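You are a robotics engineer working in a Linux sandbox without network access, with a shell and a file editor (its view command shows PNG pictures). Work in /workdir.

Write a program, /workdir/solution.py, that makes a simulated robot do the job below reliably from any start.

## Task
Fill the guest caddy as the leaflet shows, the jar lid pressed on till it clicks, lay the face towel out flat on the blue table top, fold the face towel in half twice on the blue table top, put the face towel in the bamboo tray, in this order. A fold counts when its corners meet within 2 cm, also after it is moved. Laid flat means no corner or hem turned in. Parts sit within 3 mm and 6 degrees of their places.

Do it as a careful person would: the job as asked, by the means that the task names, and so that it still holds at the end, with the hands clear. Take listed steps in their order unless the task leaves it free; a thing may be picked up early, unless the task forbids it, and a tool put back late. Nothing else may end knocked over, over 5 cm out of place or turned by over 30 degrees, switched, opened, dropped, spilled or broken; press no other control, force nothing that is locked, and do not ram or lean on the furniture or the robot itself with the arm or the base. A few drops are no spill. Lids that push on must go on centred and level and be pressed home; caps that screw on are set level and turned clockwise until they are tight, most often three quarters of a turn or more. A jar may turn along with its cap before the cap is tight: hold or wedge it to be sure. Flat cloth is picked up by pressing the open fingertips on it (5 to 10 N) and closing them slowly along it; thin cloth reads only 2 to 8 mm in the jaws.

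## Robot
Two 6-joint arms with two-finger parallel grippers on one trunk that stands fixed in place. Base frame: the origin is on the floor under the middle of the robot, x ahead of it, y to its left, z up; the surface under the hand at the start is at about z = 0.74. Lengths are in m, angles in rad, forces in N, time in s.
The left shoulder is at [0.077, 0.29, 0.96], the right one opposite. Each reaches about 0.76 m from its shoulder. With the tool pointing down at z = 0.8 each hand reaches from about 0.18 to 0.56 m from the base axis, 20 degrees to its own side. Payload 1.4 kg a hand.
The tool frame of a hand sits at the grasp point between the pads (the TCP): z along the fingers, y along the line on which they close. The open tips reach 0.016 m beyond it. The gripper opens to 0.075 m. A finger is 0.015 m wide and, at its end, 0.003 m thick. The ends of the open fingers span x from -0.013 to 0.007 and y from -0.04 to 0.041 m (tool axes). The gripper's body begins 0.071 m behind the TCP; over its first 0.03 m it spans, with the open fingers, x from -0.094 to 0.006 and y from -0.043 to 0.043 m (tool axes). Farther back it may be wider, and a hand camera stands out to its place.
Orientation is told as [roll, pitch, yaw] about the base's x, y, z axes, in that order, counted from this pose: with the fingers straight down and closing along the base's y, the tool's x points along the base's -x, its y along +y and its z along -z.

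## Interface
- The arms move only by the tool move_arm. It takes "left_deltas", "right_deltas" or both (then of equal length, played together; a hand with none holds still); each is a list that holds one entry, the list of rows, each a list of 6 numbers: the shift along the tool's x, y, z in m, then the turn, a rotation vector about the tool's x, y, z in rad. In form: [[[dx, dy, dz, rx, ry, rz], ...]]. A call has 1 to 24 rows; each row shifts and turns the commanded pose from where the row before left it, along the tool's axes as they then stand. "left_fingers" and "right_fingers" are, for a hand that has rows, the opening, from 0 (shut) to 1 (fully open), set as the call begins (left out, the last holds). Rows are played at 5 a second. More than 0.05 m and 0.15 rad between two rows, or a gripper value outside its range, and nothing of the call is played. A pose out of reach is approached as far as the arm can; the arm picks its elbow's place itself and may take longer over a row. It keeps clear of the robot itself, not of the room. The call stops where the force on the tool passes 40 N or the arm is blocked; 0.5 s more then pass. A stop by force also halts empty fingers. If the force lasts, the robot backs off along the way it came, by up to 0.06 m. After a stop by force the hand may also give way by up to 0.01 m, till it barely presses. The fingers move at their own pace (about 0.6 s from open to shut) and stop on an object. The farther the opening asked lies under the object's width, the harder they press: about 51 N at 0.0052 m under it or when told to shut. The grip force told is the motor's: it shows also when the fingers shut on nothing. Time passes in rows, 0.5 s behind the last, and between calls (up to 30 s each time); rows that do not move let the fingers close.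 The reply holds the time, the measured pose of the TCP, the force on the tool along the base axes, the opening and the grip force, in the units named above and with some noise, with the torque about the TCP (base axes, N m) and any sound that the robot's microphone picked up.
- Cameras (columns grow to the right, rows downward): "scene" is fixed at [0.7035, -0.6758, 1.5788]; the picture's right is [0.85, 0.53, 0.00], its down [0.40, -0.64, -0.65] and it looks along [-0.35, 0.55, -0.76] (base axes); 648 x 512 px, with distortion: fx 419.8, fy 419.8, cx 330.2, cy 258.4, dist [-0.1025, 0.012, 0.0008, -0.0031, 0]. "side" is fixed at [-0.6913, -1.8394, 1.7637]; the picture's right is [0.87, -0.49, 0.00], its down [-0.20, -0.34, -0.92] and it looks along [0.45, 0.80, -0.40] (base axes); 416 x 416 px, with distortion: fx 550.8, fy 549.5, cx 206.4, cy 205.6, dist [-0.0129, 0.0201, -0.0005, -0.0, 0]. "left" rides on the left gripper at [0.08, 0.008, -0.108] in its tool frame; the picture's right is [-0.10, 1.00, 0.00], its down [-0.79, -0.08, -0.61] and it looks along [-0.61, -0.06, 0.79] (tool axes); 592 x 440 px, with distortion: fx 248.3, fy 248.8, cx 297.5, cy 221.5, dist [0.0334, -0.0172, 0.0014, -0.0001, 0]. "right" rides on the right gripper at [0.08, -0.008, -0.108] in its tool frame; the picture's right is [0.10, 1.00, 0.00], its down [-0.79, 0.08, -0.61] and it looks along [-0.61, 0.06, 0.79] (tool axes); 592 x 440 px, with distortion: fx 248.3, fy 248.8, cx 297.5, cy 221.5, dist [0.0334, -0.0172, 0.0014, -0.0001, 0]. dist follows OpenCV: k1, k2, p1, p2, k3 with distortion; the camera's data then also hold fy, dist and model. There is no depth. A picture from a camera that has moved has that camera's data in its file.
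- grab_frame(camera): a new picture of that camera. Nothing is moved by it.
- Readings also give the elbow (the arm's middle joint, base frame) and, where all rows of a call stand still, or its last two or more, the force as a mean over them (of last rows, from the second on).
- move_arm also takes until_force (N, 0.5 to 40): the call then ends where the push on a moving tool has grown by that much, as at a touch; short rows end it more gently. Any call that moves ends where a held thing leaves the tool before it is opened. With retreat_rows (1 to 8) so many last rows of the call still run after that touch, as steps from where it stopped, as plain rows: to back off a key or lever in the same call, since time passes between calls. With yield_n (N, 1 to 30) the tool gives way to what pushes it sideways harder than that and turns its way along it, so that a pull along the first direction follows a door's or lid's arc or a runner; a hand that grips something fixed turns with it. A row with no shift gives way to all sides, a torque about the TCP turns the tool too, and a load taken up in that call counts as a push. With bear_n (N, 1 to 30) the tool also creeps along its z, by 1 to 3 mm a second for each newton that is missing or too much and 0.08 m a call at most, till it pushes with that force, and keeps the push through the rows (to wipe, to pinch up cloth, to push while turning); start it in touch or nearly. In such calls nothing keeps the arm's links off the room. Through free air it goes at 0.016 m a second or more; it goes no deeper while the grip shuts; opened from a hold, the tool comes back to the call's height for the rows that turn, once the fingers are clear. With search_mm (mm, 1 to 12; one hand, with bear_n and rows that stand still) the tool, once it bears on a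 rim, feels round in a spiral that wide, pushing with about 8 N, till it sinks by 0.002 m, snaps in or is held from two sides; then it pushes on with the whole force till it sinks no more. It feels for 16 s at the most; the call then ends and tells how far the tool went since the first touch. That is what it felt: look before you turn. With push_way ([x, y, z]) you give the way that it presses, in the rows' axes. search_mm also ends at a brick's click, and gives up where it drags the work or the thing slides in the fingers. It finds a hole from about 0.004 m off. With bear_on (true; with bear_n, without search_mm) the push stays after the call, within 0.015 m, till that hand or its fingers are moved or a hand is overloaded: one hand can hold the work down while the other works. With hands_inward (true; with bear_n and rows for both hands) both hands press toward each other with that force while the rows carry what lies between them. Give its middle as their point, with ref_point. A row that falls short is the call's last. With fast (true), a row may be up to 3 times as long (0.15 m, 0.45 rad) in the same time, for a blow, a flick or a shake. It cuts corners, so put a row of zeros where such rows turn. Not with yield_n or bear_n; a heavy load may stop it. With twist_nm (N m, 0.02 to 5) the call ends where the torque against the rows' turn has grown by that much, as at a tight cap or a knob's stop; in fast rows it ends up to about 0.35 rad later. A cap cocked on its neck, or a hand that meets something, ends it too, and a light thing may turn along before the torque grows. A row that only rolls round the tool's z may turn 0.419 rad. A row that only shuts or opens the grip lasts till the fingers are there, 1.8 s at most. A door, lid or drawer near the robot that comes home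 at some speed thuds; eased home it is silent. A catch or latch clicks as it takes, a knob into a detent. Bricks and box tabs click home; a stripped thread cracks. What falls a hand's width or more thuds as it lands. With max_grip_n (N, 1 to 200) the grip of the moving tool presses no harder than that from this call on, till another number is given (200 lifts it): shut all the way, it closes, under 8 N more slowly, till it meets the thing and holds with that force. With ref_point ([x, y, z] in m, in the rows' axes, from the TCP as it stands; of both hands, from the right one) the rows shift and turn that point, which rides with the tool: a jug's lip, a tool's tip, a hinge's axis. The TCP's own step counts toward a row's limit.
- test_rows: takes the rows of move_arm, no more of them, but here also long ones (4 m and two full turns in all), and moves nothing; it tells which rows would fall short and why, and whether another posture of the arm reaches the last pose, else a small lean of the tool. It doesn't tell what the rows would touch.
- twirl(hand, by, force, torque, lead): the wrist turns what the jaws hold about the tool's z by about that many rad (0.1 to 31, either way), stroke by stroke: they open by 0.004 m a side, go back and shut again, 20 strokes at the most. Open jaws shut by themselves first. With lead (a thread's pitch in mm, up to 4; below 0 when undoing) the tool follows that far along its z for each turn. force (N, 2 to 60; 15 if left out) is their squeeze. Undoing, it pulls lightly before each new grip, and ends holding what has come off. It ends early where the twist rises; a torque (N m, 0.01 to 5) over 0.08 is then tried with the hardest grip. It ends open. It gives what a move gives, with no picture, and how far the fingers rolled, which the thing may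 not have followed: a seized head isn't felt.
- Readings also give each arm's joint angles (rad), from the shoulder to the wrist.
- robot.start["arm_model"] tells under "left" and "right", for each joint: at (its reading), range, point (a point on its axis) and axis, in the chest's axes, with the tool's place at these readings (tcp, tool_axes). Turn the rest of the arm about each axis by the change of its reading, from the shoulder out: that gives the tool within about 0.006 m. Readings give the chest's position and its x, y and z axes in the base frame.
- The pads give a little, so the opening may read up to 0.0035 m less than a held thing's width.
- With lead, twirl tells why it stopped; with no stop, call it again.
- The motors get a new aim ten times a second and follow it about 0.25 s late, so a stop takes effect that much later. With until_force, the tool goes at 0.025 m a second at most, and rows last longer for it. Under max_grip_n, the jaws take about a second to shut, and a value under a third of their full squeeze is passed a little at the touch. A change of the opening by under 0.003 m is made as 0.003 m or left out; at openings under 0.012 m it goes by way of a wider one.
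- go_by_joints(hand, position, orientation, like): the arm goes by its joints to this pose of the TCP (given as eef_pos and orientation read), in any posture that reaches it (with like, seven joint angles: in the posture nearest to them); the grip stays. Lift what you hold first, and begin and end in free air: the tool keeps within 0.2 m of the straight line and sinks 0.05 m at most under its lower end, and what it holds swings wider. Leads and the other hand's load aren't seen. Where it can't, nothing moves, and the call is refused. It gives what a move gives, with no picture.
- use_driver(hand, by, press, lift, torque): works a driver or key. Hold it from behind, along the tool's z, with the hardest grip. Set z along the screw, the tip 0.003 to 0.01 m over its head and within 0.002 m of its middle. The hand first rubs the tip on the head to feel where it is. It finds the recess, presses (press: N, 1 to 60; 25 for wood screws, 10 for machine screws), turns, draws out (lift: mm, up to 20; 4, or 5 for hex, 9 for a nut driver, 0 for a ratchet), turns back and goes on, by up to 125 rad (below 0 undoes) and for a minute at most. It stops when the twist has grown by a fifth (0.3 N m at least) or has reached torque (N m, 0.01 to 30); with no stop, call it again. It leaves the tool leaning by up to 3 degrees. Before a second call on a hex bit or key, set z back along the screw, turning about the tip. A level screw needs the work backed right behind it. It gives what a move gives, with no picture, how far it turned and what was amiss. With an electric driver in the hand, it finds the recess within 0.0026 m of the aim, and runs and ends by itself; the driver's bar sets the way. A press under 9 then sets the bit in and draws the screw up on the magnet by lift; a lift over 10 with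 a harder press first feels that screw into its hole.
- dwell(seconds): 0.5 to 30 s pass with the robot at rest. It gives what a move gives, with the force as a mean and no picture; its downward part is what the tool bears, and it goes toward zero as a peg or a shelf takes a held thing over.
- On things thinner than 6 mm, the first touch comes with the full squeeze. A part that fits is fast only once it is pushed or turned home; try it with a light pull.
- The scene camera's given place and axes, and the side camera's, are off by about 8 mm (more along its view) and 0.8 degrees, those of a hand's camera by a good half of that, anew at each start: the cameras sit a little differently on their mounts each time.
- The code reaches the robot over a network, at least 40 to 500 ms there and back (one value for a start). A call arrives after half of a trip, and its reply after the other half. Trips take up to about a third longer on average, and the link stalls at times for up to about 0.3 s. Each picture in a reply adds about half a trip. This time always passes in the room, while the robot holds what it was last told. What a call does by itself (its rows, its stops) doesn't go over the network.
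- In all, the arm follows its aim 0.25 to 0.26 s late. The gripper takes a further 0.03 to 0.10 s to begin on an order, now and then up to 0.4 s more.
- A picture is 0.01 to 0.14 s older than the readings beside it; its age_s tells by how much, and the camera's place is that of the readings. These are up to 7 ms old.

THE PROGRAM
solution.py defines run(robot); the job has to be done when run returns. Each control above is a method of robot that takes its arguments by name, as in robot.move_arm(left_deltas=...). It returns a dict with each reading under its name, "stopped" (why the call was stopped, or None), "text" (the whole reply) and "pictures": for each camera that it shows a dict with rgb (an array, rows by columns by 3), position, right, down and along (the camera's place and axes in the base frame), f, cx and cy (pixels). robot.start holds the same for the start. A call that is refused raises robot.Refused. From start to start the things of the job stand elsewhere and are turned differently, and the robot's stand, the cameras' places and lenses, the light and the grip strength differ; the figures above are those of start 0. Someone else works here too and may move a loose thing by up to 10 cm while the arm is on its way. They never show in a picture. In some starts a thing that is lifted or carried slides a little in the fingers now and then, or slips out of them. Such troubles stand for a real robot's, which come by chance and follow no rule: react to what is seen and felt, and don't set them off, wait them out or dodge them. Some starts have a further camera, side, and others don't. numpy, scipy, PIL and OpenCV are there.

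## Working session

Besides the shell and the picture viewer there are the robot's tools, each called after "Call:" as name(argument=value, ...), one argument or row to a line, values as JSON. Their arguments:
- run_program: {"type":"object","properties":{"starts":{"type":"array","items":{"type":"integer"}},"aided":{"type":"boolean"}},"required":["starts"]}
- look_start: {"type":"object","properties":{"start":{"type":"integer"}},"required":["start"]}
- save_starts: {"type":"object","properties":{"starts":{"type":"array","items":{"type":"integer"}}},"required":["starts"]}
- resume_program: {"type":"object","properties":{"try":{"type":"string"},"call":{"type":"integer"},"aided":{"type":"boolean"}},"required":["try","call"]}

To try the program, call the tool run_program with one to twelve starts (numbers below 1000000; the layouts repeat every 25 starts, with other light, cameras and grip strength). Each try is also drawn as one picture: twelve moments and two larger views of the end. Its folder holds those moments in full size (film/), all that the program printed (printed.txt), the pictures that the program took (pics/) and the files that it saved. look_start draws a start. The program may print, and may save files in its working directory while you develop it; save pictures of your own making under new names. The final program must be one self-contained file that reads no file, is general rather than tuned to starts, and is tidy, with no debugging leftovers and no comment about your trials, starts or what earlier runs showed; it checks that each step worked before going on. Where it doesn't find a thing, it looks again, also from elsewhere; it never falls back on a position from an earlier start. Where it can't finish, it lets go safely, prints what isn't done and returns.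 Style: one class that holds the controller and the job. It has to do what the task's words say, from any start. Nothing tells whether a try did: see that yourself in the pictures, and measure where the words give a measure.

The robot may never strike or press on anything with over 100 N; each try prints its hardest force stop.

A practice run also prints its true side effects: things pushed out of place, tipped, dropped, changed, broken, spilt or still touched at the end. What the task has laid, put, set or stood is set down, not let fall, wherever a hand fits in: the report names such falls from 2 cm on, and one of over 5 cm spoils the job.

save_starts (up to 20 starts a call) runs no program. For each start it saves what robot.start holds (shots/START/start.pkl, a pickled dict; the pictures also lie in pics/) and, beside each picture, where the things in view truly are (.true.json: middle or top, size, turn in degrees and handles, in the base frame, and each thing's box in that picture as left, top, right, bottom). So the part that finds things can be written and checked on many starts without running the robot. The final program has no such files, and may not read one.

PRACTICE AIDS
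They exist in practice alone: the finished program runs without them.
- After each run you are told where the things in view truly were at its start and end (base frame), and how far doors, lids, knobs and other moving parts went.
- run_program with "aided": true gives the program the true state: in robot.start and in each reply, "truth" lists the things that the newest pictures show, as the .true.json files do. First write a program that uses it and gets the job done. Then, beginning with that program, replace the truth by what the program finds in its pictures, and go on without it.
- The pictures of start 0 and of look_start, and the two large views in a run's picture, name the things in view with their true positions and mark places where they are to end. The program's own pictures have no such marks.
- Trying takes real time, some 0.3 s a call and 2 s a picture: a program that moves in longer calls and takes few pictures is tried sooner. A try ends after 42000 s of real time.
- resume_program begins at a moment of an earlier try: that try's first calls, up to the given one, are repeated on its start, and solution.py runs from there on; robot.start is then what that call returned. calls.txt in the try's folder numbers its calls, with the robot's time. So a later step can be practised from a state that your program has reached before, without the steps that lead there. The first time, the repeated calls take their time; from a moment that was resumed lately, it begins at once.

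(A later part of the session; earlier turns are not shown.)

```bash
cd /workdir && cat src/50_core.py src/55_move.py
```

```text
# ---------------------------------------------------------------------------- the controller

# What the filter holds.  For each arm: the lasting and the passing errors of its joint readings,
# the turn and shift of its camera on the mount, and the shift of the whole arm.  Then x, y and
# yaw of the caddy and of the tray.
LASTING = {"left": np.arange(0, 6), "right": np.arange(21, 27)}
PASSING = {"left": np.arange(6, 12), "right": np.arange(27, 33)}
MOUNT = {"left": np.arange(12, 18), "right": np.arange(33, 39)}
SHIFT = {"left": np.arange(18, 21), "right": np.arange(39, 42)}
LANDMARK = {"caddy": np.arange(42, 45), "tray": np.arange(45, 48)}
PASSING_SPREAD = np.array([0.0015, 0.002, 0.002, 0.002, 0.002, 0.003])

STIFFNESS = np.array([80.0, 80.0, 80.0, 40.0, 10.0, 10.0])   # of the joints, N m per rad
LAG = np.array([0.004, 0.016, 0.009, 0.01, 0.007, 0.007])    # of a joint behind its aim, rad

# Where the hands look from at first: x, y, yaw and pitch.
LOOKOUTS = {
    "left": [(0.38, 0.26, 0.0, 0.25), (0.37, 0.42, 1.2, 0.0), (0.36, 0.2, -1.1, 0.0),
             (0.27, 0.44, 0.1, 0.0)],
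    "right": [(0.29, -0.36, 0.0, 0.05), (0.39, -0.42, -0.9, 0.0), (0.38, -0.34, 0.9, 0.0),
              (0.39, -0.08, 0.8, 0.25)]}
PITCHES = (0.0, 0.15, 0.3, 0.45, 0.6, 0.7, -0.2, -0.4, -0.6)


class GuestCaddyJob:
    """The robot's controller, and the job in terms of it."""

    def __init__(self, robot):
        self.robot, self.reading = robot, robot.start
        chest = np.array(robot.start["chest position"])
        self.arms = {hand: chain(robot.start["arm_model"][hand], chest) for hand in HANDS}
        self.aims = {hand: self.angles(hand) for hand in HANDS}
        self.adrift = set()
        self.sag, self.lag = dict.fromkeys(HANDS, np.zeros(6)), dict.fromkeys(HANDS, LAG)
        self.last_seen = dict(self.aims)
        self.mean, self.spread = np.zeros(48), np.zeros((48, 48))
        self.cameras, self.table = {}, {}
        for hand in HANDS:
            self.reset(LASTING[hand], [0.02, 0.02, 0.025, 0.05, 0.05, 0.05])
            self.reset(SHIFT[hand], [0.003] * 3)
            # Straight ahead of the shoulder the readings put the TCP within millimetres, so the
            # two errors largely cancel there.
            arm = self.arms[hand]
            ahead = reach(arm, at(arm.points[0] + [0.34, 0.0, 0.0], TABLE + 0.06), DOWN)[0]
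            tcp, _, *joints = forward(arm, ahead)
            tie = np.eye(len(self.mean))
            tie[np.ix_(SHIFT[hand], LASTING[hand])] = -jacobian(tcp, *joints)[3:]
            self.spread = tie @ self.spread @ tie.T
            self.reset(PASSING[hand], PASSING_SPREAD)
            self.reset(MOUNT[hand], [0.008] * 3 + [0.005] * 3)
            view = make_view(robot.start["pictures"][hand])
            p, axes = self.read_pose(hand)
            self.cameras[hand] = ((view.place - p) @ axes, view.axes @ axes)
            self.table[hand] = np.array([130.0, 145.0, 160.0])
        self.fingers_seen = set()
        self.things, self.held = {}, {}
        self.seated, self.shifted, self.heard = [], [], []
        self.table_front = self.leaflet = self.heap = None
        self.had_mishap = False
        self.cloth = np.empty((0, 2))
        self.tried = []   # where the towel was taken and let go since it was last shaken out

    # ------------------------------------------------------------------------ where the arms are

    def read_pose(self, hand):
        turn = Rotation.from_euler("xyz", self.reading[hand + "_orientation"])
        return np.array(self.reading[hand + "_eef_pos"]), turn.as_matrix() @ DOWN

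    def angles(self, hand, pose=None):
        """The joint angles that go with a pose as it is read, by default the present one."""
        arm = self.arms[hand]
        near = np.array(self.reading[hand + "_joint angles"])[arm.used]
        return inverse(arm, *(pose or self.read_pose(hand)), near, margin=-0.1)[0]

    def true_arm(self, hand):
        """The chain that turns the angles read into the true pose."""
        arm, shift = self.arms[hand], self.mean[SHIFT[hand]]
        zero = arm.zero - self.mean[LASTING[hand]] - self.mean[PASSING[hand]]
        return Record(**{**vars(arm), "zero": zero, "points": arm.points + shift,
                         "tcp": arm.tcp + shift})

    def pose(self, hand):
        """The TCP and the tool's axes as they truly are."""
        return forward(self.true_arm(hand), self.angles(hand))[:2]

    def reset(self, entries, spread, mean=0.0):
        self.spread[entries, :] = self.spread[:, entries] = 0.0
        self.spread[entries, entries] = np.square(spread)
        self.mean[entries] = mean

    def learn(self, slope, before, fit):
        """Takes a fit into the filter; before is the covariance that the fit began with."""
        gain = self.spread @ slope.T @ np.linalg.inv(before)
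        self.mean += gain @ fit.twist
        self.spread -= gain @ (before - fit.spread) @ gain.T
        self.spread = (self.spread + self.spread.T) / 2
        for name, entries in LANDMARK.items():
            if name in self.things:
                x, y, yaw = self.mean[entries]
                self.things[name] = Record(p=np.array([x, y, TABLE]), axes=yawed(yaw))
        self.things.update({name: self.seat(name) for name in self.seated})

    def place_camera(self, view):
        """Gives a hand's view the place that its camera truly had, as far as that is known."""
        view.tcp, view.tool, *view.joints = forward(self.true_arm(view.hand), view.angles)
        (place, axes), mount = self.cameras[view.hand], self.mean[MOUNT[view.hand]]
        view.place = view.tcp + view.tool @ (place + mount[3:])
        view.axes = axes @ rot(mount[:3]).T @ view.tool.T

    def view_slope(self, view, p, rides=False):
        """How the filter's entries turn and shift a thing at p in the view."""
        slope, hand = np.zeros((6, len(self.mean))), view.hand
        slope[:3, MOUNT[hand][:3]] = slope[3:, MOUNT[hand][3:]] = -view.tool
        slope[3:, MOUNT[hand][:3]] = skew(p - view.place) @ view.tool
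        if not rides:
            slope[:, LASTING[hand]] = slope[:, PASSING[hand]] = -jacobian(p, *view.joints)
            slope[3:, SHIFT[hand]] = -np.eye(3)
        return slope

    # ------------------------------------------------------------------------ looking

    def picture(self, hand):
        """A picture from a hand at rest; the best of a few where they come overexposed."""
        views, (place, axes) = [], self.cameras[hand]
        for _ in range(4):
            view = make_view(self.robot.grab_frame(camera=hand)["pictures"][hand])
            tool = view.axes.T @ axes
            view.hand, view.angles = hand, self.angles(hand, (view.place - tool @ place, tool))
            if np.abs(view.angles - self.angles(hand)).max() > 0.015:
                self.reading, views = self.robot.dwell(seconds=0.7), []
                continue
            views.append(view)
            if glare(view) < 0.12:
                break
        return min(views or [view], key=glare)

    def look(self, hand):
        """A new picture from a hand, with all that it tells of the arm's errors taken in."""
        view = self.picture(hand)
        kept = np.exp(-np.abs(view.angles - self.last_seen[hand]).max() / 0.3)
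        entries = PASSING[hand]
        self.mean[entries] *= kept
        self.spread[entries, :] *= kept
        self.spread[:, entries] *= kept
        self.spread[entries, entries] += (1.05 - kept ** 2) * PASSING_SPREAD ** 2
        self.last_seen[hand] = view.angles
        self.place_camera(view)
        balance(view, self.table[hand])
        view.own = hand_mask(view, self.reading[hand + "_opening"])
        colour = table_colour(view)
        self.table[hand] = self.table[hand] if colour is None else colour
        balance(view, self.table[hand])
        if hand not in self.fingers_seen and self.reading[hand + "_opening"] > 0.074:
            self.see_fingers(view)
        view.own = hand_mask(view, self.reading[hand + "_opening"])
        view.landmarks = [name for name in LANDMARK if self.see_landmark(view, name)]
        return view

    def see_fingers(self, view):
        slope = self.view_slope(view, view.tcp, rides=True)
        before = slope @ self.spread @ slope.T + np.diag([0.004] * 3 + [0.0005] * 3) ** 2
        fit = fit_fingers(view, view.tcp, view.tool, before)
        if fit.share > 0.8:
            self.learn(slope, before, fit)
            self.place_camera(view)
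            self.fingers_seen.add(view.hand)

    def covered(self, view, *but):
        """Mask of what hides other things in the view: the robot and the parts."""
        things = [(name, thing.p, thing.axes) for name, thing in self.things.items()
                  if name in SEATS and name not in but and name not in self.held]
        for name, grip in self.held.items():
            if name not in but and grip.hand == view.hand:
                things.append((name, view.tcp + view.tool @ grip.p, view.tool @ grip.axes))
        return hidden_by(view, things)

    def see_landmark(self, view, name):
        """Fits the caddy or the tray where it is known to be; failing that, wherever it shows."""
        hidden, entries = self.covered(view), LANDMARK[name]
        mask = colour_mask(view, SHAPES[name].colours)
        if name in self.things:
            thing = self.things[name]
            shown = overlap(view, name, mask, hidden, thing.p, thing.axes)[1]
            if shown < 0.12:
                return False
            self.spread[entries, entries] += np.square([0.0002, 0.0002, 0.001])
            found = locate(view, name, [self.mean[entries]], hidden)
            if any(self.fit_landmark(view, name, hidden, start) for start in (found, thing) if start):
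                return True
            if shown < 0.3:
                return False
        found = locate(view, name, blob_seeds(view, name, hidden, on_table), hidden)
        if found is None or found.score < 0.45:
            return False
        saved = self.mean.copy(), self.spread.copy(), dict(self.things)
        yaw = wrap(heading(found.axes[:, 0]), min(SHAPES[name].period, np.pi))
        for half_turn in (0.0, np.pi)[:1 + (name == "caddy")]:
            found.axes = yawed(yaw + half_turn)
            self.reset(entries, [0.1, 0.1, 0.3], [*found.p[:2], yaw + half_turn])
            self.things[name] = found
            if self.fit_landmark(view, name, hidden, found, least=130):
                return True
        self.mean, self.spread, self.things = saved
        return False

    def fit_landmark(self, view, name, hidden, start, least=50):
        thing = self.things[name]
        slope = self.view_slope(view, thing.p)
        slope[[3, 4, 2], LANDMARK[name]] = 1.0
        before = slope @ self.spread @ slope.T + np.diag([0.001] * 3 + [0.0002] * 3) ** 2
        fit = fit_thing(view, name, thing.p, thing.axes, before, hidden, start)
        surprise = fit.twist @ np.linalg.solve(before, fit.twist)
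        if fit.share < 0.6 or fit.count < least or surprise > 60:
            return False
        self.learn(slope, before, fit)
        self.place_camera(view)
        return True

    # ------------------------------------------------------------------------ moving

    def play(self, aims, fingers=None, **options):
        """Takes the hands' aims through lists of joint angles, one row each; tells of a stop."""
        aims = {hand: np.array([self.aims[hand], *angles]) for hand, angles in aims.items()}
        while True:
            rows = {hand: self.rows(hand, angles) for hand, angles in aims.items()}
            long = np.any([(norm(r[:, :3]) > 0.048) | (norm(r[:, 3:]) > 0.145)
                           for r in rows.values()], 0)
            if not long.any():
                break
            i = np.flatnonzero(long)
            aims = {hand: np.insert(q, i + 1, (q[i] + q[i + 1]) / 2, 0) for hand, q in aims.items()}
        for hand, opening in (fingers or {}).items():
            options[hand + "_fingers"] = float(np.clip(opening / OPENING, 0.0, 1.0))
        for first in range(0, len(long), 24):
            for hand in aims:
                options[hand + "_deltas"] = [rows[hand][first:first + 24].tolist()]
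            self.reading = self.robot.move_arm(**options)
            self.heard.append(self.reading.get("heard", ""))
            stop = self.reading["stopped"] or next(
                (key for key in self.reading if "out of reach" in key), None)
            for hand in aims:
                self.aims[hand] = aims[hand][:first + 25][-1]
                if stop or "bear_n" in options:
                    self.aims[hand] = self.angles(hand)
                    self.adrift.add(hand)
            if stop:
                break
        return stop

    def rows(self, hand, angles):
        poses = [forward(self.arms[hand], q)[:2] for q in angles]
        return np.array([[*(p2 - p1) @ axes1, *rotvec(axes1.T @ axes2)]
                         for (p1, axes1), (p2, axes2) in zip(poses, poses[1:])])

    def force(self, hand):
        return np.array(self.reading.get(hand + "_mean force", self.reading[hand + "_wrist_force"]))

    def route(self, hand, poses, counts):
        """Joint angles along even arcs round the shoulder through true poses, in so many steps."""
        arm, angles = self.true_arm(hand), [self.angles(hand)]
        for (p, axes), count in zip(poses, counts):
            begin, (end, miss) = angles[-1], reach(arm, p, axes, 0.02)
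            if miss > 0.004:
                raise Trouble(f"the {hand} hand cannot reach {np.round(p, 3)}")
            here, there = (forward(arm, q)[0] - arm.points[0] for q in (begin, end))
            swing = wrap(heading(there) - heading(here))
            for share in np.arange(1, count + 1) / count:
                q = begin + share * (end - begin)
                offset = yawed(share * swing) @ (here + share * (there @ yawed(swing) - here))
                angles.append(inverse(arm, arm.points[0] + offset, forward(arm, q)[1], q, 0.02)[0])
        return np.array(angles)

    def routes(self, paths, step):
        """Routes of equal length for hands that move together."""
        counts = []
        for hand, poses in paths.items():
            stops = [self.pose(hand), *poses]
            counts.append([max(1.0, norm(p2 - p1) / step, norm(rotvec(axes2 @ axes1.T)) / 0.12)
                           for (p1, axes1), (p2, axes2) in zip(stops, stops[1:])])
        counts = np.ceil(np.max(counts, 0) - 1e-3).astype(int)
        return {hand: self.route(hand, poses, counts) for hand, poses in paths.items()}

    def lead(self, hand, angles):
        """How far the aim has to be ahead of the joints, for their friction, at each of the angles.
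        It begins with how far it is ahead now."""
        most = self.lag[hand]
        leads = [np.clip(self.aims[hand] - self.sag[hand] - angles[0], -most, most)]
        for step in np.diff(angles, axis=0):
            leads.append(np.clip(leads[-1] + 4 * step, -most, most))
        return np.array(leads)

    def move(self, paths, step=0.035, press=0.0, rest=0, **options):
        """Moves hands through their lists of true poses.

        With press they then push down with that force; rest adds rows that stand still.
        """
        routes, leads, aims = self.routes(paths, step), {}, {}
        for hand, angles in routes.items():
            leads[hand] = self.lead(hand, angles)
            aims[hand] = list(angles + self.sag[hand] + leads[hand])[1:]
            if press:
                push = self.give(hand, angles[-1], -press * UP)
                aims[hand] += [aims[hand][-1] + push * share for share in (0.34, 0.67, 1.0)]
            aims[hand] += aims[hand][-1:] * rest
        stop = self.play(aims, **options)
        if not stop and not press and "bear_n" not in options:
            for hand, angles in routes.items():
                self.learn_joints(hand, angles, leads[hand][-1])
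        return stop

    def learn_joints(self, hand, angles, lead):
        """Learns from where a free move has ended how the joints sag and lag; or, after a stop,
        where the robot's aim lies."""
        short = angles[-1] - self.angles(hand)
        if hand in self.adrift:
            self.aims[hand] = self.aims[hand] - short
            self.adrift.remove(hand)
            return
        sliding = (np.abs(lead) > 0.95 * self.lag[hand]) & (np.abs(angles[-1] - angles[0]) > 0.01)
        short = np.clip(short, -0.01, 0.01) * sliding
        self.sag[hand] = self.sag[hand] + 0.2 * short
        self.lag[hand] = np.clip(self.lag[hand] + 0.1 * short * np.sign(lead), 0.5 * LAG, 1.6 * LAG)

    def give(self, hand, q, force):
        """How far the aim has to lie beyond the joints for the tool to push with a force."""
        tcp, _, *joints = forward(self.arms[hand], q)
        return force @ jacobian(tcp, *joints)[3:] / STIFFNESS

    def settle(self, hand, pose, within=0.001, tries=3):
        """Nudges a free hand till its readings put it at the pose."""
        for _ in range(tries):
            p, axes = self.pose(hand)
            if norm((pose[0] - p) * [1, 1, 0.5]) < within and norm(rotvec(pose[1] @ axes.T)) < 0.02:
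                break
            q = self.angles(hand)
            wanted = inverse(self.true_arm(hand), *pose, q)[0]
            before, after = self.lead(hand, [q, wanted])
            change = wanted - q + 0.7 * (after - before)
            self.play({hand: [self.aims[hand] + share * change for share in (0.7, 1.0, 1.0)]})

    def go(self, hand, *poses, opening=None, **options):
        fingers = None if opening is None else {hand: opening}
        return self.move({hand: poses}, fingers=fingers, **options)

    def grip(self, openings, rows=3, **options):
        """Opens or shuts fingers while the hands stand still."""
        return self.play({hand: [self.aims[hand]] * rows for hand in openings}, openings, **options)
```

```bash
cd /workdir/dev && python - <<'E'
from ed import edit
edit('src/35_cloth.py',
("EDGE = 0.012\n", "EDGE = 0.016            # least fall in brightness at a layer's edge\n"),
("""    across, along = np.arange(-0.015, 0.045, 0.0005), np.arange(0.008, 0.032, 0.001)
    slants, local = np.linspace(-0.45, 0.45, 11), np.array([0.012, 0.012])
    for i in (1, 0, 1):
        steps = []
""", """    along, slants = np.arange(0.008, 0.032, 0.001), np.linspace(-0.45, 0.45, 11)
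    local = np.array([0.012, 0.012])
    for i in (1, 0, 1):
        across, steps = np.arange(-0.015, (0.028, 0.042)[i], 0.0005), []
"""))
E
cat lib.py | head -30; python e1.py 2>&1 | tail -30
```

```text
import glob,sys,pickle,json,os,time
sys.path.insert(0,'/workdir/dev')
open('/tmp/all.py','w').write(''.join(open(_f).read() for _f in sorted(glob.glob('/workdir/src/*.py'))))
exec(compile(open('/tmp/all.py').read(),'/tmp/all.py','exec'))
from cam import load, truth
from montage import montage
np.set_printoptions(precision=2,suppress=True,linewidth=200)
NAMES={'soap dish':'dish','guest soap':'soap','balm jar':'jar','jar lid':'lid','lotion bottle':'bottle','tooth mug':'mug','guest caddy':'caddy','bamboo tray':'tray','leaflet':'leaflet'}
def rpy(o): return Rotation.from_euler('xyz',o).as_matrix()@DOWN
def bgr(v): return np.ascontiguousarray(np.clip(v['rgb'] if isinstance(v,dict) else v.rgb,0,255).astype(np.uint8)[...,::-1])
def true_pose(t):
    return np.array([t['centre'][0],t['centre'][1],t['foot_top_z'][0]]),yawed(np.radians(t['yaw']+90))
def big(v,s=3): return cv2.resize(bgr(v),None,fx=s,fy=s,interpolation=cv2.INTER_CUBIC)
def dots(o,uv,s=3,col=(0,0,255),r=1):
    for a in np.reshape(uv,(-1,2)):
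        if np.abs(a).max()<5000: cv2.circle(o,tuple(((a+0.5)*s-0.5).round().astype(int).tolist()),r,col,-1)

def log(*a): print(*a)
def run_log(r):
    D=pickle.load(open(glob.glob(f'/workdir/runs/{r}/log.pkl')[0],'rb'))
    for n,kw,rr in D['calls']:
        for p in (rr.get('pictures') or {}).values(): p['rgb']=cv2.imdecode(p['rgb'],1)
    return D
class Fake:
    def __init__(s,start): s.start=start
    def grab_frame(s,camera): return s.r
    def dwell(s,seconds): return s.reading
def replay(r,upto=None):
    "yields (call number, job, view, reply) for each hand picture"
    D=run_log(r); rb=Fake(D['start']); J=GuestCaddyJob(rb)
[12  9  9  8  9] 65
3_132:289 table [28.  0.]   2, 18 |   2, 18 |   2, 18 |   2, 18 |   2, 18 |
3_132:305 table [29.  0.]   2, 20 |   2, 20 |   2, 20 |   2, 20 |   2, 20 |
3_132:321 table [27.  0.]   3, 16 |   3, 16 |   3, 16 |   3, 16 |   3, 16 |
3_142:485 table [31. 18.]  25, 14 |  25, 14 |   2, -1 |   2, -1 |   2, -1 |
3_142:503 table [35. 11.]  22,  6 |  22,  6 |   2,  0 |   2,  0 |   2,  0 |
5_172:343 table [ 0. 20.]  20, 18 |   5, 19 |   5, 19 |   5, 19 |   5, 19 |
5_276:204 table [ 0. 22.]  15, 23 |   2, 24 |   2, 24 |   2, 24 |   2, 24 |
5_281:269 table [22.  5.]  14,  6 |  14,  6 |  14,  6 |  14,  6 |  14,  6 |
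5_281:287 table [25.  8.]  14,  6 |  14,  6 |  14,  6 |  14,  6 |  14,  6 |
6_182:770 table [ 3. 24.]  14, 25 |   3, 25 |   3, 25 |   3, 25 |   3, 25 |
6_186:304 table [6. 6.]  14,  2 |  14,  2 |  14,  2 |   8,  1 |   8,  1 |
6_306:516 tray [20.  4.]  10,  3 |  10,  3 |  10,  3 |  10,  3 |  10,  3 |
6_326:137 table [ 0. 25.]  22, 24 |  22, 24 |   2, 26 |   2, 26 |   2, 26 |
6_331:302 tray [10. 16.]  12, 19 |  12, 19 |  12, 19 |  12, 19 |   1, -1 |
```

```bash
cd /workdir/dev && cat t_qc.py; cat smoke.py; sed -n 240,268p ../src/70_towel.py; cat ../src/57_plan.py | sed -n 1,138p
```

```text
# near pictures of the quarter's free corner, with the true corners; cached per run
from lib import *
import re
for run in sys.argv[1:]:
  out=[]
  for d in sorted(glob.glob('/workdir/runs/%s_start*'%run)):
    L=open(d+'/log.txt').read().split('\n'); on=False; ks=[]
    for l in L:
        if re.search('STEP (tray|even)',l): on=True
        elif 'STEP' in l: on=False
        if 'see_towel neat' in l and '[[' in l: quad=np.array(eval(re.search(r'\[\[.*?\]\]',l)[0]))/1e3
        if on and 'near right' in l: ks.append((int(l[1:].split()[0]),'table',quad)); on=False
        if 'TRAYVIEW' in l: ks.append((int(l[1:].split()[0]),'tray',None))
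        if 'NEARVIEW' in l: ks.append((int(l[1:].split()[0]),l.split()[3],quad))
        if 'see_towel neat' in l and ks and ks[-1][2] is None and '[[' in l: ks[-1]=(*ks[-1][:2],quad)
    if not ks: continue
    r=d.split('/')[-1]; D=run_log(r); S=states(r)
    for b,kind,quad in ks:
        k=max(x for x in S if x<=b); J=job_at(D,S,k); n=b
        while D['calls'][n-1][1].get('camera')!='right': n-=1
        c=[j for j in range(k,n+1) if D['calls'][j-1][1].get('camera')=='right']
        J.robot.r=min((D['calls'][j-1][2] for j in c),key=lambda rr:glare(make_view(rr['pictures']['right']))); v=J.look('right'); t=towel_truth(J.robot.r)
        if t and quad is not None:
            w={k:x for k,x in vars(v).items() if k in('matrix','dist','place','axes','own')}; w['rgb']=v.rgb.astype(np.uint8); w['table']=J.table['right']
            out.append((r[2:3]+'_'+r[9:]+':%d'%b,w,np.array(t['own_corners']),kind,quad))
  pickle.dump(out,open('/workdir/dev/qc_%s.pkl'%run,'wb')); print(run,len(out))
import sys,os,pickle,cv2,numpy as np
D=pickle.load(open('/workdir/runs/%s/log.pkl'%(sys.argv[1] if len(sys.argv)>1 else '015_start1'),'rb'))
os.makedirs('/tmp/smoke_start1',exist_ok=True); os.chdir('/tmp/smoke_start1')
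for n,kw,rr in D['calls']:
    for p in (rr.get('pictures') or {}).values(): p['rgb']=cv2.imdecode(p['rgb'],1)
class R:
    Refused=RuntimeError; start=D['start']; i=0; n=0
    def __getattr__(s,name):
        def call(**kw):
            s.n+=1
            if s.n>int(sys.argv[2] if len(sys.argv)>2 else 45): raise SystemError('smoke done')
            j=next(j for j in range(s.i,len(D['calls'])) if D['calls'][j][0]==name and D['calls'][j][1].get('camera')==kw.get('camera'))
            if kw.get('camera')!='scene': s.i=j+1
            return D['calls'][j][2]
        return call
g={}; exec(compile(open('/workdir/solution.py').read(),'solution.py','exec'),g); g['run'](R())
print(os.popen('cut -c1-170 log.txt | grep -v "^  " | tail -12').read())
            lines[hand] = [at(xy + far * way, z), at(xy, TABLE + 0.02)]
        with suppress(Trouble):
            if hanging:
                self.carry({hand: lines[hand] for hand in hanging},
                           {hand: self.attitude(hand) * [1, 0, 0] for hand in hanging}, 0.02)
        with suppress(Trouble):
            self.withdraw(HANDS)

    # ------------------------------------------------------------------------ spreading the towel

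    def take_spot(self, hand, corner, twist, inset=INSET, but=()):
        tip = at(corner.xy + inset * corner.inward, CLOTH)
        yaw = heading(corner.inward) + SIDE[hand] * twist
        rolls = np.sign(np.sin(self.bearing(hand, tip) - yaw)) * np.array([0.0, 0.12, 0.24])
        return self.spot(hand, [corner], tip, yaw, rolls, but=but)

    def put_spot(self, hand, corner, twist):
        """Where a hand that took a corner with this twist has it just above its place."""
        yaw = heading(corner.inward) + SIDE[hand] * twist
        shutting = yawed(yaw)[:2, 1]
        across = np.sign(shutting @ corner.inward) * shutting
        tip = at(corner.xy + (INSET + 0.003) * corner.inward + BITE * across, TABLE + 0.015)
        spot = self.spot(hand, [corner], tip, yaw, opening=0.025)
        return spot and Record(**vars(spot), outward=-0.018 * across)

    def pair(self, options):
        """The cheapest of each hand's options that keep the arms apart on their way; or None."""
        shares = np.linspace(0.0, 1.0, 4)
        for plan in sorted((dict(zip(options, choice)) for choice in product(*options.values())),

    # ------------------------------------------------------------------------ choosing poses

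    def solids(self, *but):
        return [solid_of(name, thing) for name, thing in self.things.items()
                if name not in but and name not in self.held] + [self.leaflet] * bool(self.leaflet)

    def reaches(self, hand, *poses, opening=OPENING):
        """Whether the arm takes these poses with something to spare."""
        arm = self.true_arm(hand)
        for p, axes in poses:
            if norm(p - 0.22 * axes[:, 2] - arm.points[1]) > 0.56:
                return False
            q, miss = reach(arm, p, axes, 0.08)
            if (miss > 5e-4 or body_gap(self.arms[hand], q, opening) < 0.0
                    or inverse(arm, p + 0.012 * unit(p - arm.points[1]), axes, q, 0.08)[1] > 5e-4):
                return False
        return True

    def room(self, hand, pose, opening, rise, solids):
        """The gap that a hand keeps on its way down to a pose; -1 where it cannot get there."""
        poses = [raised(pose, height) for height in {0.0, rise / 2, rise}]
        least = min(gaps(hand_points(*pose, opening), solids).min() for pose in poses)
        return least if least > 0 and self.reaches(hand, *poses, opening=opening) else -1.0

    def apart(self, poses, opening=OPENING):
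        return arms_gap(self.arms, {hand: reach(self.true_arm(hand), *poses[hand])[0]
                                    for hand in HANDS}, opening)

    def bearing(self, hand, p):
        return heading(at(p, 0.0) - self.arms[hand].points[0])

    def lifted(self, hand, pose, level):
        """The pose raised to a level, and drawn in or out as far as the arm needs for that."""
        p, axes = pose
        inward = unit(at(self.arms[hand].points[0] - p, 0.0))
        for pull in sorted(np.arange(-0.08, 0.2, 0.02), key=abs):
            high = at(p, max(p[2], level)) + pull * inward, axes
            if self.reaches(hand, high):
                return high
        return pose

    def leeway(self, paths, opening):
        """By how much moving hands keep farther from things than they should; below 0 if not."""
        routes = self.routes(paths, 0.02)
        arms = {hand: self.true_arm(hand) for hand in HANDS}
        angles, solids, table = {hand: self.angles(hand) for hand in HANDS}, self.solids(), []
        solids += [self.heap] * bool(self.heap) + [TOP] * bool(self.held)
        for stage in zip(*routes.values()):
            angles.update(zip(routes, stage))
            row = [[arms_gap(self.arms, angles, opening) + 0.01]]
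            for hand in routes:
                p, axes, joints, _ = forward(arms[hand], angles[hand])
                points = [hand_points(p, axes, opening)] + [
                    (np.vstack(SHAPES[name].bodies) @ grip.axes.T + grip.p) @ axes.T + p
                    for name, grip in self.held.items() if grip.hand == hand]
                row += [[body_gap(self.arms[hand], angles[hand], opening) + 0.01],
                        gaps(np.vstack(points), solids), gaps(joints[3:], solids) - 0.04]
            table.append(np.concatenate(row))
        wanted = np.minimum(0.02, np.minimum(table[0], table[-1]) - 0.004)
        return (np.array(table) - wanted).min()

    def ways(self, goals):
        """Paths to the goals, the lowest first; a part is rather carried round things than over."""
        yield {hand: [goal] for hand, goal in goals.items()}
        if self.held and list(goals) == ["left"]:
            (p, axes), (end, end_axes) = self.pose("left"), goals["left"]
            aside = at(turned_left(unit((end - p)[:2])), 0.0)
            for shift, share in product((0.0, 0.05, -0.05, 0.1, -0.1), (0.7, 0.5, 0.3, 0.0)):
                spot = p + share * (end - p) + shift * aside
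                turned = rot(share * rotvec(end_axes @ axes.T)) @ axes
                via = [(at(spot, z), turned) for z in (p[2], max(p[2], end[2]))]
                if spot[0] > self.near_edge() + 0.03 and self.reaches("left", *via):
                    yield {"left": [*via, goals["left"]]}
        for level in np.arange(0.8, 1.01, 0.02) if self.held else (0.82, 0.86, 0.9, 0.95, 1.0):
            yield {hand: [self.lifted(hand, pose, level) for pose in (self.pose(hand), goal)] + [goal]
                   for hand, goal in goals.items()}

    def near_edge(self):
        return max(self.table_front or 0.0, STAND.half[0] - 0.02)

    def travel(self, goals, opening=None):
        """Takes hands to their poses by the lowest way that is clear."""
        fingers = None if opening is None else dict.fromkeys(goals, opening)
        width = opening or max(self.reading[hand + "_opening"] for hand in goals)
        for _ in range(2):
            ways = []
            for paths in self.ways(goals):
                ways.append((self.leeway(paths, width), paths))
                if ways[-1][0] >= 0:
                    break
            leeway, paths = max(ways, key=lambda way: way[0])
            if leeway < -0.012 and len(goals) > 1:
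                self.park("left")
                self.travel({"right": goals["right"]}, opening)
                return self.travel({"left": goals["left"]}, opening)
            if leeway < -0.012:
                raise Trouble("no clear way for the " + " and ".join(goals) + " hand")
            stop = self.move(paths, 0.02 if self.held else 0.035, fingers=fingers)
            if not stop or all(norm(self.pose(hand)[0] - goals[hand][0]) < 0.012 for hand in goals):
                return
            if "out of reach" not in stop:
                break
        raise Trouble(stop)

    def vantage(self, hand, points):
        """A pose from which the hand's camera shows most of the points, steeply and from near."""
        place, camera = self.cameras[hand]
        shoulder = self.arms[hand].points[0]
        facing, poses, costs = self.bearing(hand, points.mean(0)), [], []
        spots = np.array([at(shoulder + far * yawed(facing + swing)[:, 0], z) for far, swing, z in product(
            np.arange(0.2, 0.56, 0.04), (-0.6, -0.3, 0.0, 0.3, 0.6), (0.92, 0.96, 1.0, 1.04, 1.08))])
        for yaw, pitch in product(np.arange(-1.6, 1.61, 0.4), (-0.15, 0.0, 0.15, 0.3, 0.45)):
            axes = tool_axes(facing + yaw, pitch)
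            eyes = spots + axes @ place
            rays = points - eyes[:, None]
            x, y, depth = np.moveaxis(rays @ axes @ camera.T, -1, 0)
            x, y = np.abs(x) / np.maximum(depth, 0.01), y / np.maximum(depth, 0.01)
            shown = (x < 1.1) & (np.abs(y) < 0.82) & ((y < -0.15) | (x > np.minimum(0.55 + 0.75 * y, 0.8)))
            cost = 3 * (1 - shown.mean(1)) + (norm(rays[..., :2]) / -rays[..., 2]).mean(1) \
                + norm(rays).mean(1)
            poses += [(spot, axes) for spot in spots]
            costs += list(np.where(eyes[:, 0] > STAND.half[0] + 0.01, cost, np.inf))
        return next(poses[i] for i in np.argsort(costs)
                    if self.room(hand, poses[i], OPENING, 0.0, self.solids()) > 0.025)

    def rest_pose(self, hand):
        return np.array([0.29, SIDE[hand] * 0.42, 0.99]), tool_axes(SIDE[hand] * 0.3, 0.05)

    def park(self, *hands):
        """Takes empty hands out to their own sides."""
        goals = {hand: self.rest_pose(hand) for hand in hands
                 if norm(self.pose(hand)[0] - self.rest_pose(hand)[0]) > 0.03}
        if goals:
            if arms_gap(self.arms, {hand: self.angles(hand) for hand in HANDS}, OPENING) < 0.025:
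                self.move({hand: [self.lifted(hand, (p + [0.0, SIDE[hand] * 0.03, 0.02], axes), 0.0)]
                           for hand in HANDS for p, axes in [self.pose(hand)]}, step=0.015)
            self.travel(goals, OPENING)
```

```bash
cd /workdir/dev && python - <<'E'
from ed import edit
edit('src/70_towel.py', ("leeway=(yaw, rolls, opening, pitches, but)", "choices=(yaw, rolls, opening, pitches, but)"), ("*spot.leeway", "*spot.choices"))
E
cat > x26.py <<'E'
# towel cycles: wipes and four-layer scoops with variants, laid back on the table, then the real tray
T_END = 900
RNG = [None]
def pick(*v): return v[RNG[0].integers(len(v))]
_see2 = GuestCaddyJob.see_towel
def see_towel(J, *a):
    if _T[0] > T_END + 110 * (STEP[0] in ('f1', 'f2', 'tray')): raise SystemError('limit')
    return _see2(J, *a)
GuestCaddyJob.see_towel = see_towel
_lf, _scoop, _pit, _neaten, _top, _press = GuestCaddyJob.lift_folded, GuestCaddyJob.scoop, GuestCaddyJob.put_in_tray, GuestCaddyJob.neaten, top_corner, GuestCaddyJob.press_on
JOB = [None, 'table']
LIFTS = dict(A=(.056, .43, .040), B=(.062, .39, .048), C=(.060, .40, .044, .70), D=(.044, .60, .036), E=(.060, .55, .044))
def lift_folded(J, quarter):
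    k = pick(*LIFTS); v = LIFTS[k]; v = (*v, None)[:4] + (pick(.8, .5),); log('VARIANT lift', k, v[4])
    return _lf(J, quarter, *v)
def scoop(J, spot, inward, *a):
    r = _scoop(J, spot, inward, *a); log('BITE', im([r @ inward, r @ turned_left(inward)]), 'pitch', spot.attitude[1], 'corner', im(spot.corners[0].xy)); return r
def top_corner(view, corner, z):
    r = _top(view, corner, z); log('NEARVIEW', JOB[1], 'corner', im(corner.xy), 'top', im(r), 'gap', im(norm(r - corner.xy))); rel(JOB[0], 'wipe.see'); return r
def press_on(J, *a):
    _press(J, *a)
    if inspect.stack()[1].function == 'neaten': rel(J, 'wipe.press'); log('F', J.force('right'))
_go = GuestCaddyJob.go
def go(J, *a, **k):
    if inspect.stack()[1].function == 'neaten': rel(J, 'wipe.done')
    return _go(J, *a, **k)
def neaten(J, corners, i, level):
    force = pick(2.5, 5.0, 8.0); JOB[:] = J, 'table' if i == 2 else 'tray'; log('NEATEN', JOB[1], force)
    try: return _neaten(J, corners, i, level, force)
    except Trouble as e:
        log('NEATEN failed', e)
        if i == 1 or true_w(J) > .03: raise
def true_w(J):
    c = tw(J); return 1.0 if c is None else norm(c[:, None, :2] - c[:, :2]).max()
def lay_back(J, first, bite, beside, pitch):
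    ahead, hanging = leftwards(first), 0.15 - bite
    end = first[2] + bite * ahead + beside * turned_left(ahead)
    def lead(stations, roll, step, **options):
        J.carry({'right': [at(end + share * hanging * ahead, TABLE + height - .005) for share, height in stations]},
                {'right': np.array([heading(ahead) - np.pi / 2, pitch, roll])}, step, **options)
    lead([(1.12, hanging + 0.06)], 0.3, 0.02, rest=3)
    lead([(1.12, hanging + 0.03), (0.87, 0.92 * hanging), (0.38, 0.48 * hanging), (0.13, 0.035), (0.0, 0.027)], 0.5, 0.012)
    J.let_slip({'right': -(bite + 0.002) * ahead})
CYCLES = [0]
def put_in_tray(J, quarter, square):
    first = quarter
    while CYCLES[0] < 4:
        CYCLES[0] += 1; STEP[:] = 'even', 0; log('STEP even')
        try:
            J.neaten(quarter, 2, QUARTER.level); rel(J, 'even.n')
            lay_back(J, first, *J.lift_folded(quarter))
        except Trouble as e:
            log('TROUBLE even', e); J.put_cloth_down(square)
        rel(J, 'even.end')
        cloth = J.see_towel(first, QUARTER.level); quarter = neat_corners(cloth, QUARTER, 0.012)
        if quarter is None or true_w(J) > .032: raise Trouble('spoilt')
    return _pit(J, quarter, square)
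_f2 = GuestCaddyJob.fold_again
def fold_again(J, *a):
    CYCLES[0] = 0; return _f2(J, *a)
_nc = neat_corners
def neat_corners(cloth, lie, slack=0.0):
    return _nc(cloth, lie, slack + (0.004 if lie is QUARTER or lie is STORED else 0.0))
for _n in ('lift_folded', 'scoop', 'put_in_tray', 'neaten', 'press_on', 'go', 'fold_again'): setattr(GuestCaddyJob, _n, globals()[_n])
def main(robot):
    n = start_number(robot); LIMIT[0] = 100; RNG[0] = np.random.default_rng(n)
    if n % 25 in (1, 6, 15):
        J = towel_job(robot)
    else:
        J = GuestCaddyJob(robot); J.look_around()
        for name in SEATS: J.seat_part(name)
        log('PARTS', [n + in_seat(J, n)[1:] for n in SEATS])
    while True:
        J.do_towel(); rel(J, 'END')
        if _T[0] > T_END - 250: break
        with suppress(Trouble):
            cloth = J.see_towel(J.things['tray'].p[:2] + ring(0.1, 0.1, 0.0, 0.0, 4)[:, :2], STORED.level)
            J.shake_out(cloth, J.towel_place(), cloth.middle + [0.1, 0.1], DEEP)
    J.park(*HANDS)
run = tapped(main)
E
cd .. && dev/build.sh dev/spy.py dev/xw.py dev/x26.py && python dev/smoke.py 053_start126 40; cat dev/t_dry.py | head -60
```

```text
2757 solution.py
                                  ^^^^^^^^^^^^^^^^^^^^^^^^^^^^^^^
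SystemError: smoke done

[27 48] settle tries 2 err [11.3, -8.1, -21.3] from [-0.5, 1.9, -2.0] 
[29 56] settle tries 2 err [115.0, 22.7, 278.2] from [0.6, -0.5, -25.8] 
[33 66] grip [(0.0295, 0.0), (0.0302, 0.1)]
[36 75] grip [(0.075, 0.1), (0.0749, 0.0)]
[40 87] Traceback (most recent call last):
SystemError: smoke done

During handling of the above exception, another exception occurred:

Traceback (most recent call last):
SystemError: smoke done


from t_flip import *
import traceback
def dry(J):
    "perfect kinematic tracking; notes leans and gaps"
    J.reading=dict(J.reading); J.notes=[]; J.gap=1; J.rows_n=0
    def play(aims,fingers=None,**o):
        for i in range(len(next(iter(aims.values())))):
            for h,a in aims.items(): J.aims[h]=np.array(a[i])
            J.gap=min(J.gap,arms_gap(J.arms,J.aims,.03)); J.rows_n+=1
        for h in aims:
            q=J.aims[h]; p,ax=forward(J.arms[h],q)[:2]
            J.reading[h+'_eef_pos']=p; J.reading[h+'_orientation']=Rotation.from_matrix(ax@DOWN).as_euler('xyz')
            full=np.array(J.reading[h+'_joint angles'],float); full[J.arms[h].used]=q; J.reading[h+'_joint angles']=full
        for h,w in (fingers or {}).items(): J.reading[h+'_opening']=max(w,.004)
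    J.play=play; J.holds_cloth=lambda *a:True; J.look=lambda h:Record(landmarks=['tray','caddy']); J.give=lambda h,q,f:np.zeros(6)
    al=J.aloft
    def aloft(h,tips,atts):
        r=al(h,tips,atts); lean=max(norm(rotvec(a@tool_axes(*t).T)) for (p,a),t in zip(r,atts))
        bad=sum(not J.reaches(h,p,opening=.01) for p in r)
        if lean>.05 or bad: J.notes.append('%s%d:%.1f%s'%(h[0],J.step,lean,'!%d'%bad if bad else ''))
        J.step+=1; return r
    J.aloft=aloft
    lp=J.let_slip
    def ls(o,*a): J.notes.append("[%s]"%" ".join("%.2f"%J.attitude(h)[2] for h in o)); return lp(o,*a)
    J.let_slip=ls
    sp=J.spot
    def spot(h,*a,**k):
        r=sp(h,*a,**k); J.notes.append('%s p%s'%(h[0],r and r.attitude[1])); return r
    J.spot=spot
import lib
LAG[:]=0
square_corner=lambda v,c,z=0:c.xy
GuestCaddyJob.scoop.__globals__['square_corner']=square_corner
if __name__=='__main__':
  for s in [int(a) for a in sys.argv[1:]] or [1,2,3,5,7,12,14,17,18,19,21,22]:
    J=full_job(s); dry(J); sq=J.towel_place(); pts=sq; print(s,'front %.3f'%J.table_front,'near',sq[0],sq[1])
    for f in (J.fold_once,J.fold_again,J.put_in_tray):
        J.notes=[];J.step=0;J.gap=1;J.rows_n=0;t0=time.time()
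        try: old=pts; pts=f(pts,sq); pts=np.roll(pts,-np.argmin(pts@[1,-1]),0)
        except Trouble as e: J.notes.append('TROUBLE %s'%e)
        print('   ',f.__name__[:9],' '.join(J.notes),'gap %.3f rows %d cpu %.1f'%(J.gap,J.rows_n,time.time()-t0))
        if 'TROUBLE' in ''.join(J.notes): break
        J.park('left','right')
```

```bash
cd /workdir/dev && cat > e2.py <<'E'
from t_dry import *
import inspect,re
G=GuestCaddyJob.scoop.__globals__
G.update(inspect=inspect,log=lambda *a:print('  log',*a) if 'TROUBLE' in str(a[0]) or 'fail' in str(a[0]) or 'VARIANT' in str(a[0]) else None,rel=lambda J,t:None,im=lambda v:v,STEP=['',0],_T=[0,0],tapped=lambda m:m,
  tw=lambda J:np.zeros((4,3)))
n=[0]
def tc(v,c,z): n[0]+=1; return c.xy+(.018*c.inward if n[0]%2 else 0)
G['top_corner']=tc
exec(compile(open('x26.py').read(),'x26','exec'),G)
G['RNG'][0]=np.random.default_rng(1)
for s in (1,6,15):
    J=full_job(s); dry(J); sq=J.towel_place(); pts=sq; J.force=lambda h:0
    for f in (J.fold_once,J.fold_again,J.put_in_tray):
        J.notes=[];J.step=0;J.gap=1;J.rows_n=0;t0=time.time()
        J.see_towel=lambda p,z:p; G['neat_corners']=lambda c,l,s=0:c
        try: pts=f(pts,sq); pts=np.roll(pts,-np.argmin(pts@[1,-1]),0)
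        except Trouble as e: J.notes.append('TROUBLE %s'%e)
        print(s,f.__name__[:9],' '.join(J.notes),'rows %d cpu %.1f'%(J.rows_n,time.time()-t0))
        J.park('left','right')
    J.notes=[]; J.neaten(pts,1,STORED.level); print(J.notes)
E
python e2.py 2>&1 | tail -40
```

```text
1 fold_once l p0.3 r p0.3 l p0.3 r p0.3 l2:0.3 r7:0.2 [0.70 -0.50] r9:0.1 rows 87 cpu 2.0
1 fold_agai r p0.0 r p0.0 [0.75] rows 67 cpu 1.2
  log VARIANT lift C 0.5
  log VARIANT lift A 0.8
  log VARIANT lift E 0.8
  log VARIANT lift E 0.8
  log VARIANT lift E 0.8
1 put_in_tr r p0.0 r p0.0 r p0.0 r p0.0 r p0.0 r p0.0 [0.50] r p0.0 r p0.0 r p0.0 r p0.0 r p0.0 r p0.0 [0.50] r p0.0 r p0.0 r p0.0 r p0.0 r p0.0 r p0.0 [0.50] r p0.0 r p0.0 r p0.0 r p0.0 r p0.0 r p0.0 [0.50] r p0.0 r p0.0 r p0.0 r p0.0 r p0.0 r p0.0 [0.50] rows 480 cpu 8.2
['r p0.0', 'r p0.0', 'r p0.0', 'r p0.0']
6 fold_once l p0.3 r p0.3 l p0.3 r p0.3 r3:0.3 [0.70 -0.70] l8:0.1 rows 95 cpu 2.7
6 fold_agai r p0.45 r p0.45 [0.75] rows 71 cpu 1.7
  log VARIANT lift C 0.8
  log VARIANT lift E 0.5
  log VARIANT lift C 0.5
  log VARIANT lift C 0.5
  log VARIANT lift B 0.8
6 put_in_tr r p0.15 r p0.15 r p0.15 r p0.15 r p0.0 r2:0.1 r p0.0 r3:0.2 r4:0.1 [0.50] r6:0.1 r p0.15 r p0.15 r p0.15 r p0.15 r p0.0 r9:0.1 r p0.0 r10:0.2 r11:0.1 [0.50] r13:0.1 r p0.15 r p0.15 r p0.15 r p0.15 r p0.0 r16:0.1 r p0.0 r17:0.2 r18:0.1 [0.50] r20:0.1 r p0.15 r p0.15 r p0.15 r p0.15 r p0.0 r23:0.1 r p0.0 r24:0.2 r25:0.1 [0.50] r27:0.1 r p0.15 r p0.15 r p0.15 r p0.15 r p0.0 r30:0.1 r p0.0 r31:0.2 [0.50] rows 485 cpu 11.2
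['r p0.0', 'r p0.0', 'r p0.0', 'r p0.0']
15 fold_once l pNone l pNone l pNone l p0.3 r p0.3 l p0.3 r p0.3 r3:0.3 [0.70 -0.70] l8:0.1 rows 94 cpu 2.6
15 fold_agai r p0.45 r p0.45 [0.85] rows 71 cpu 1.9
  log VARIANT lift A 0.8
  log VARIANT lift E 0.8
  log VARIANT lift B 0.8
  log VARIANT lift A 0.8
  log VARIANT lift C 0.8
15 put_in_tr r p0.15 r p0.15 r p0.15 r p0.15 r p0.0 r2:0.1 r p0.0 r3:0.2 r4:0.1 [0.50] r6:0.1 r p0.15 r p0.15 r p0.15 r p0.15 r p0.0 r9:0.1 r p0.0 r10:0.2 r11:0.1 [0.50] r13:0.1 r p0.15 r p0.15 r p0.15 r p0.15 r p0.0 r16:0.1 r p0.0 r17:0.2 r18:0.1 [0.50] r20:0.1 r p0.15 r p0.15 r p0.15 r p0.15 r p0.0 r23:0.1 r p0.0 r24:0.2 r25:0.1 [0.50] r27:0.1 r p0.15 r p0.15 r p0.15 r p0.15 r p0.0 r30:0.1 r p0.0 r31:0.2 [0.50] rows 489 cpu 11.2
['r p0.0', 'r p0.0', 'r p0.0', 'r p0.0']
```

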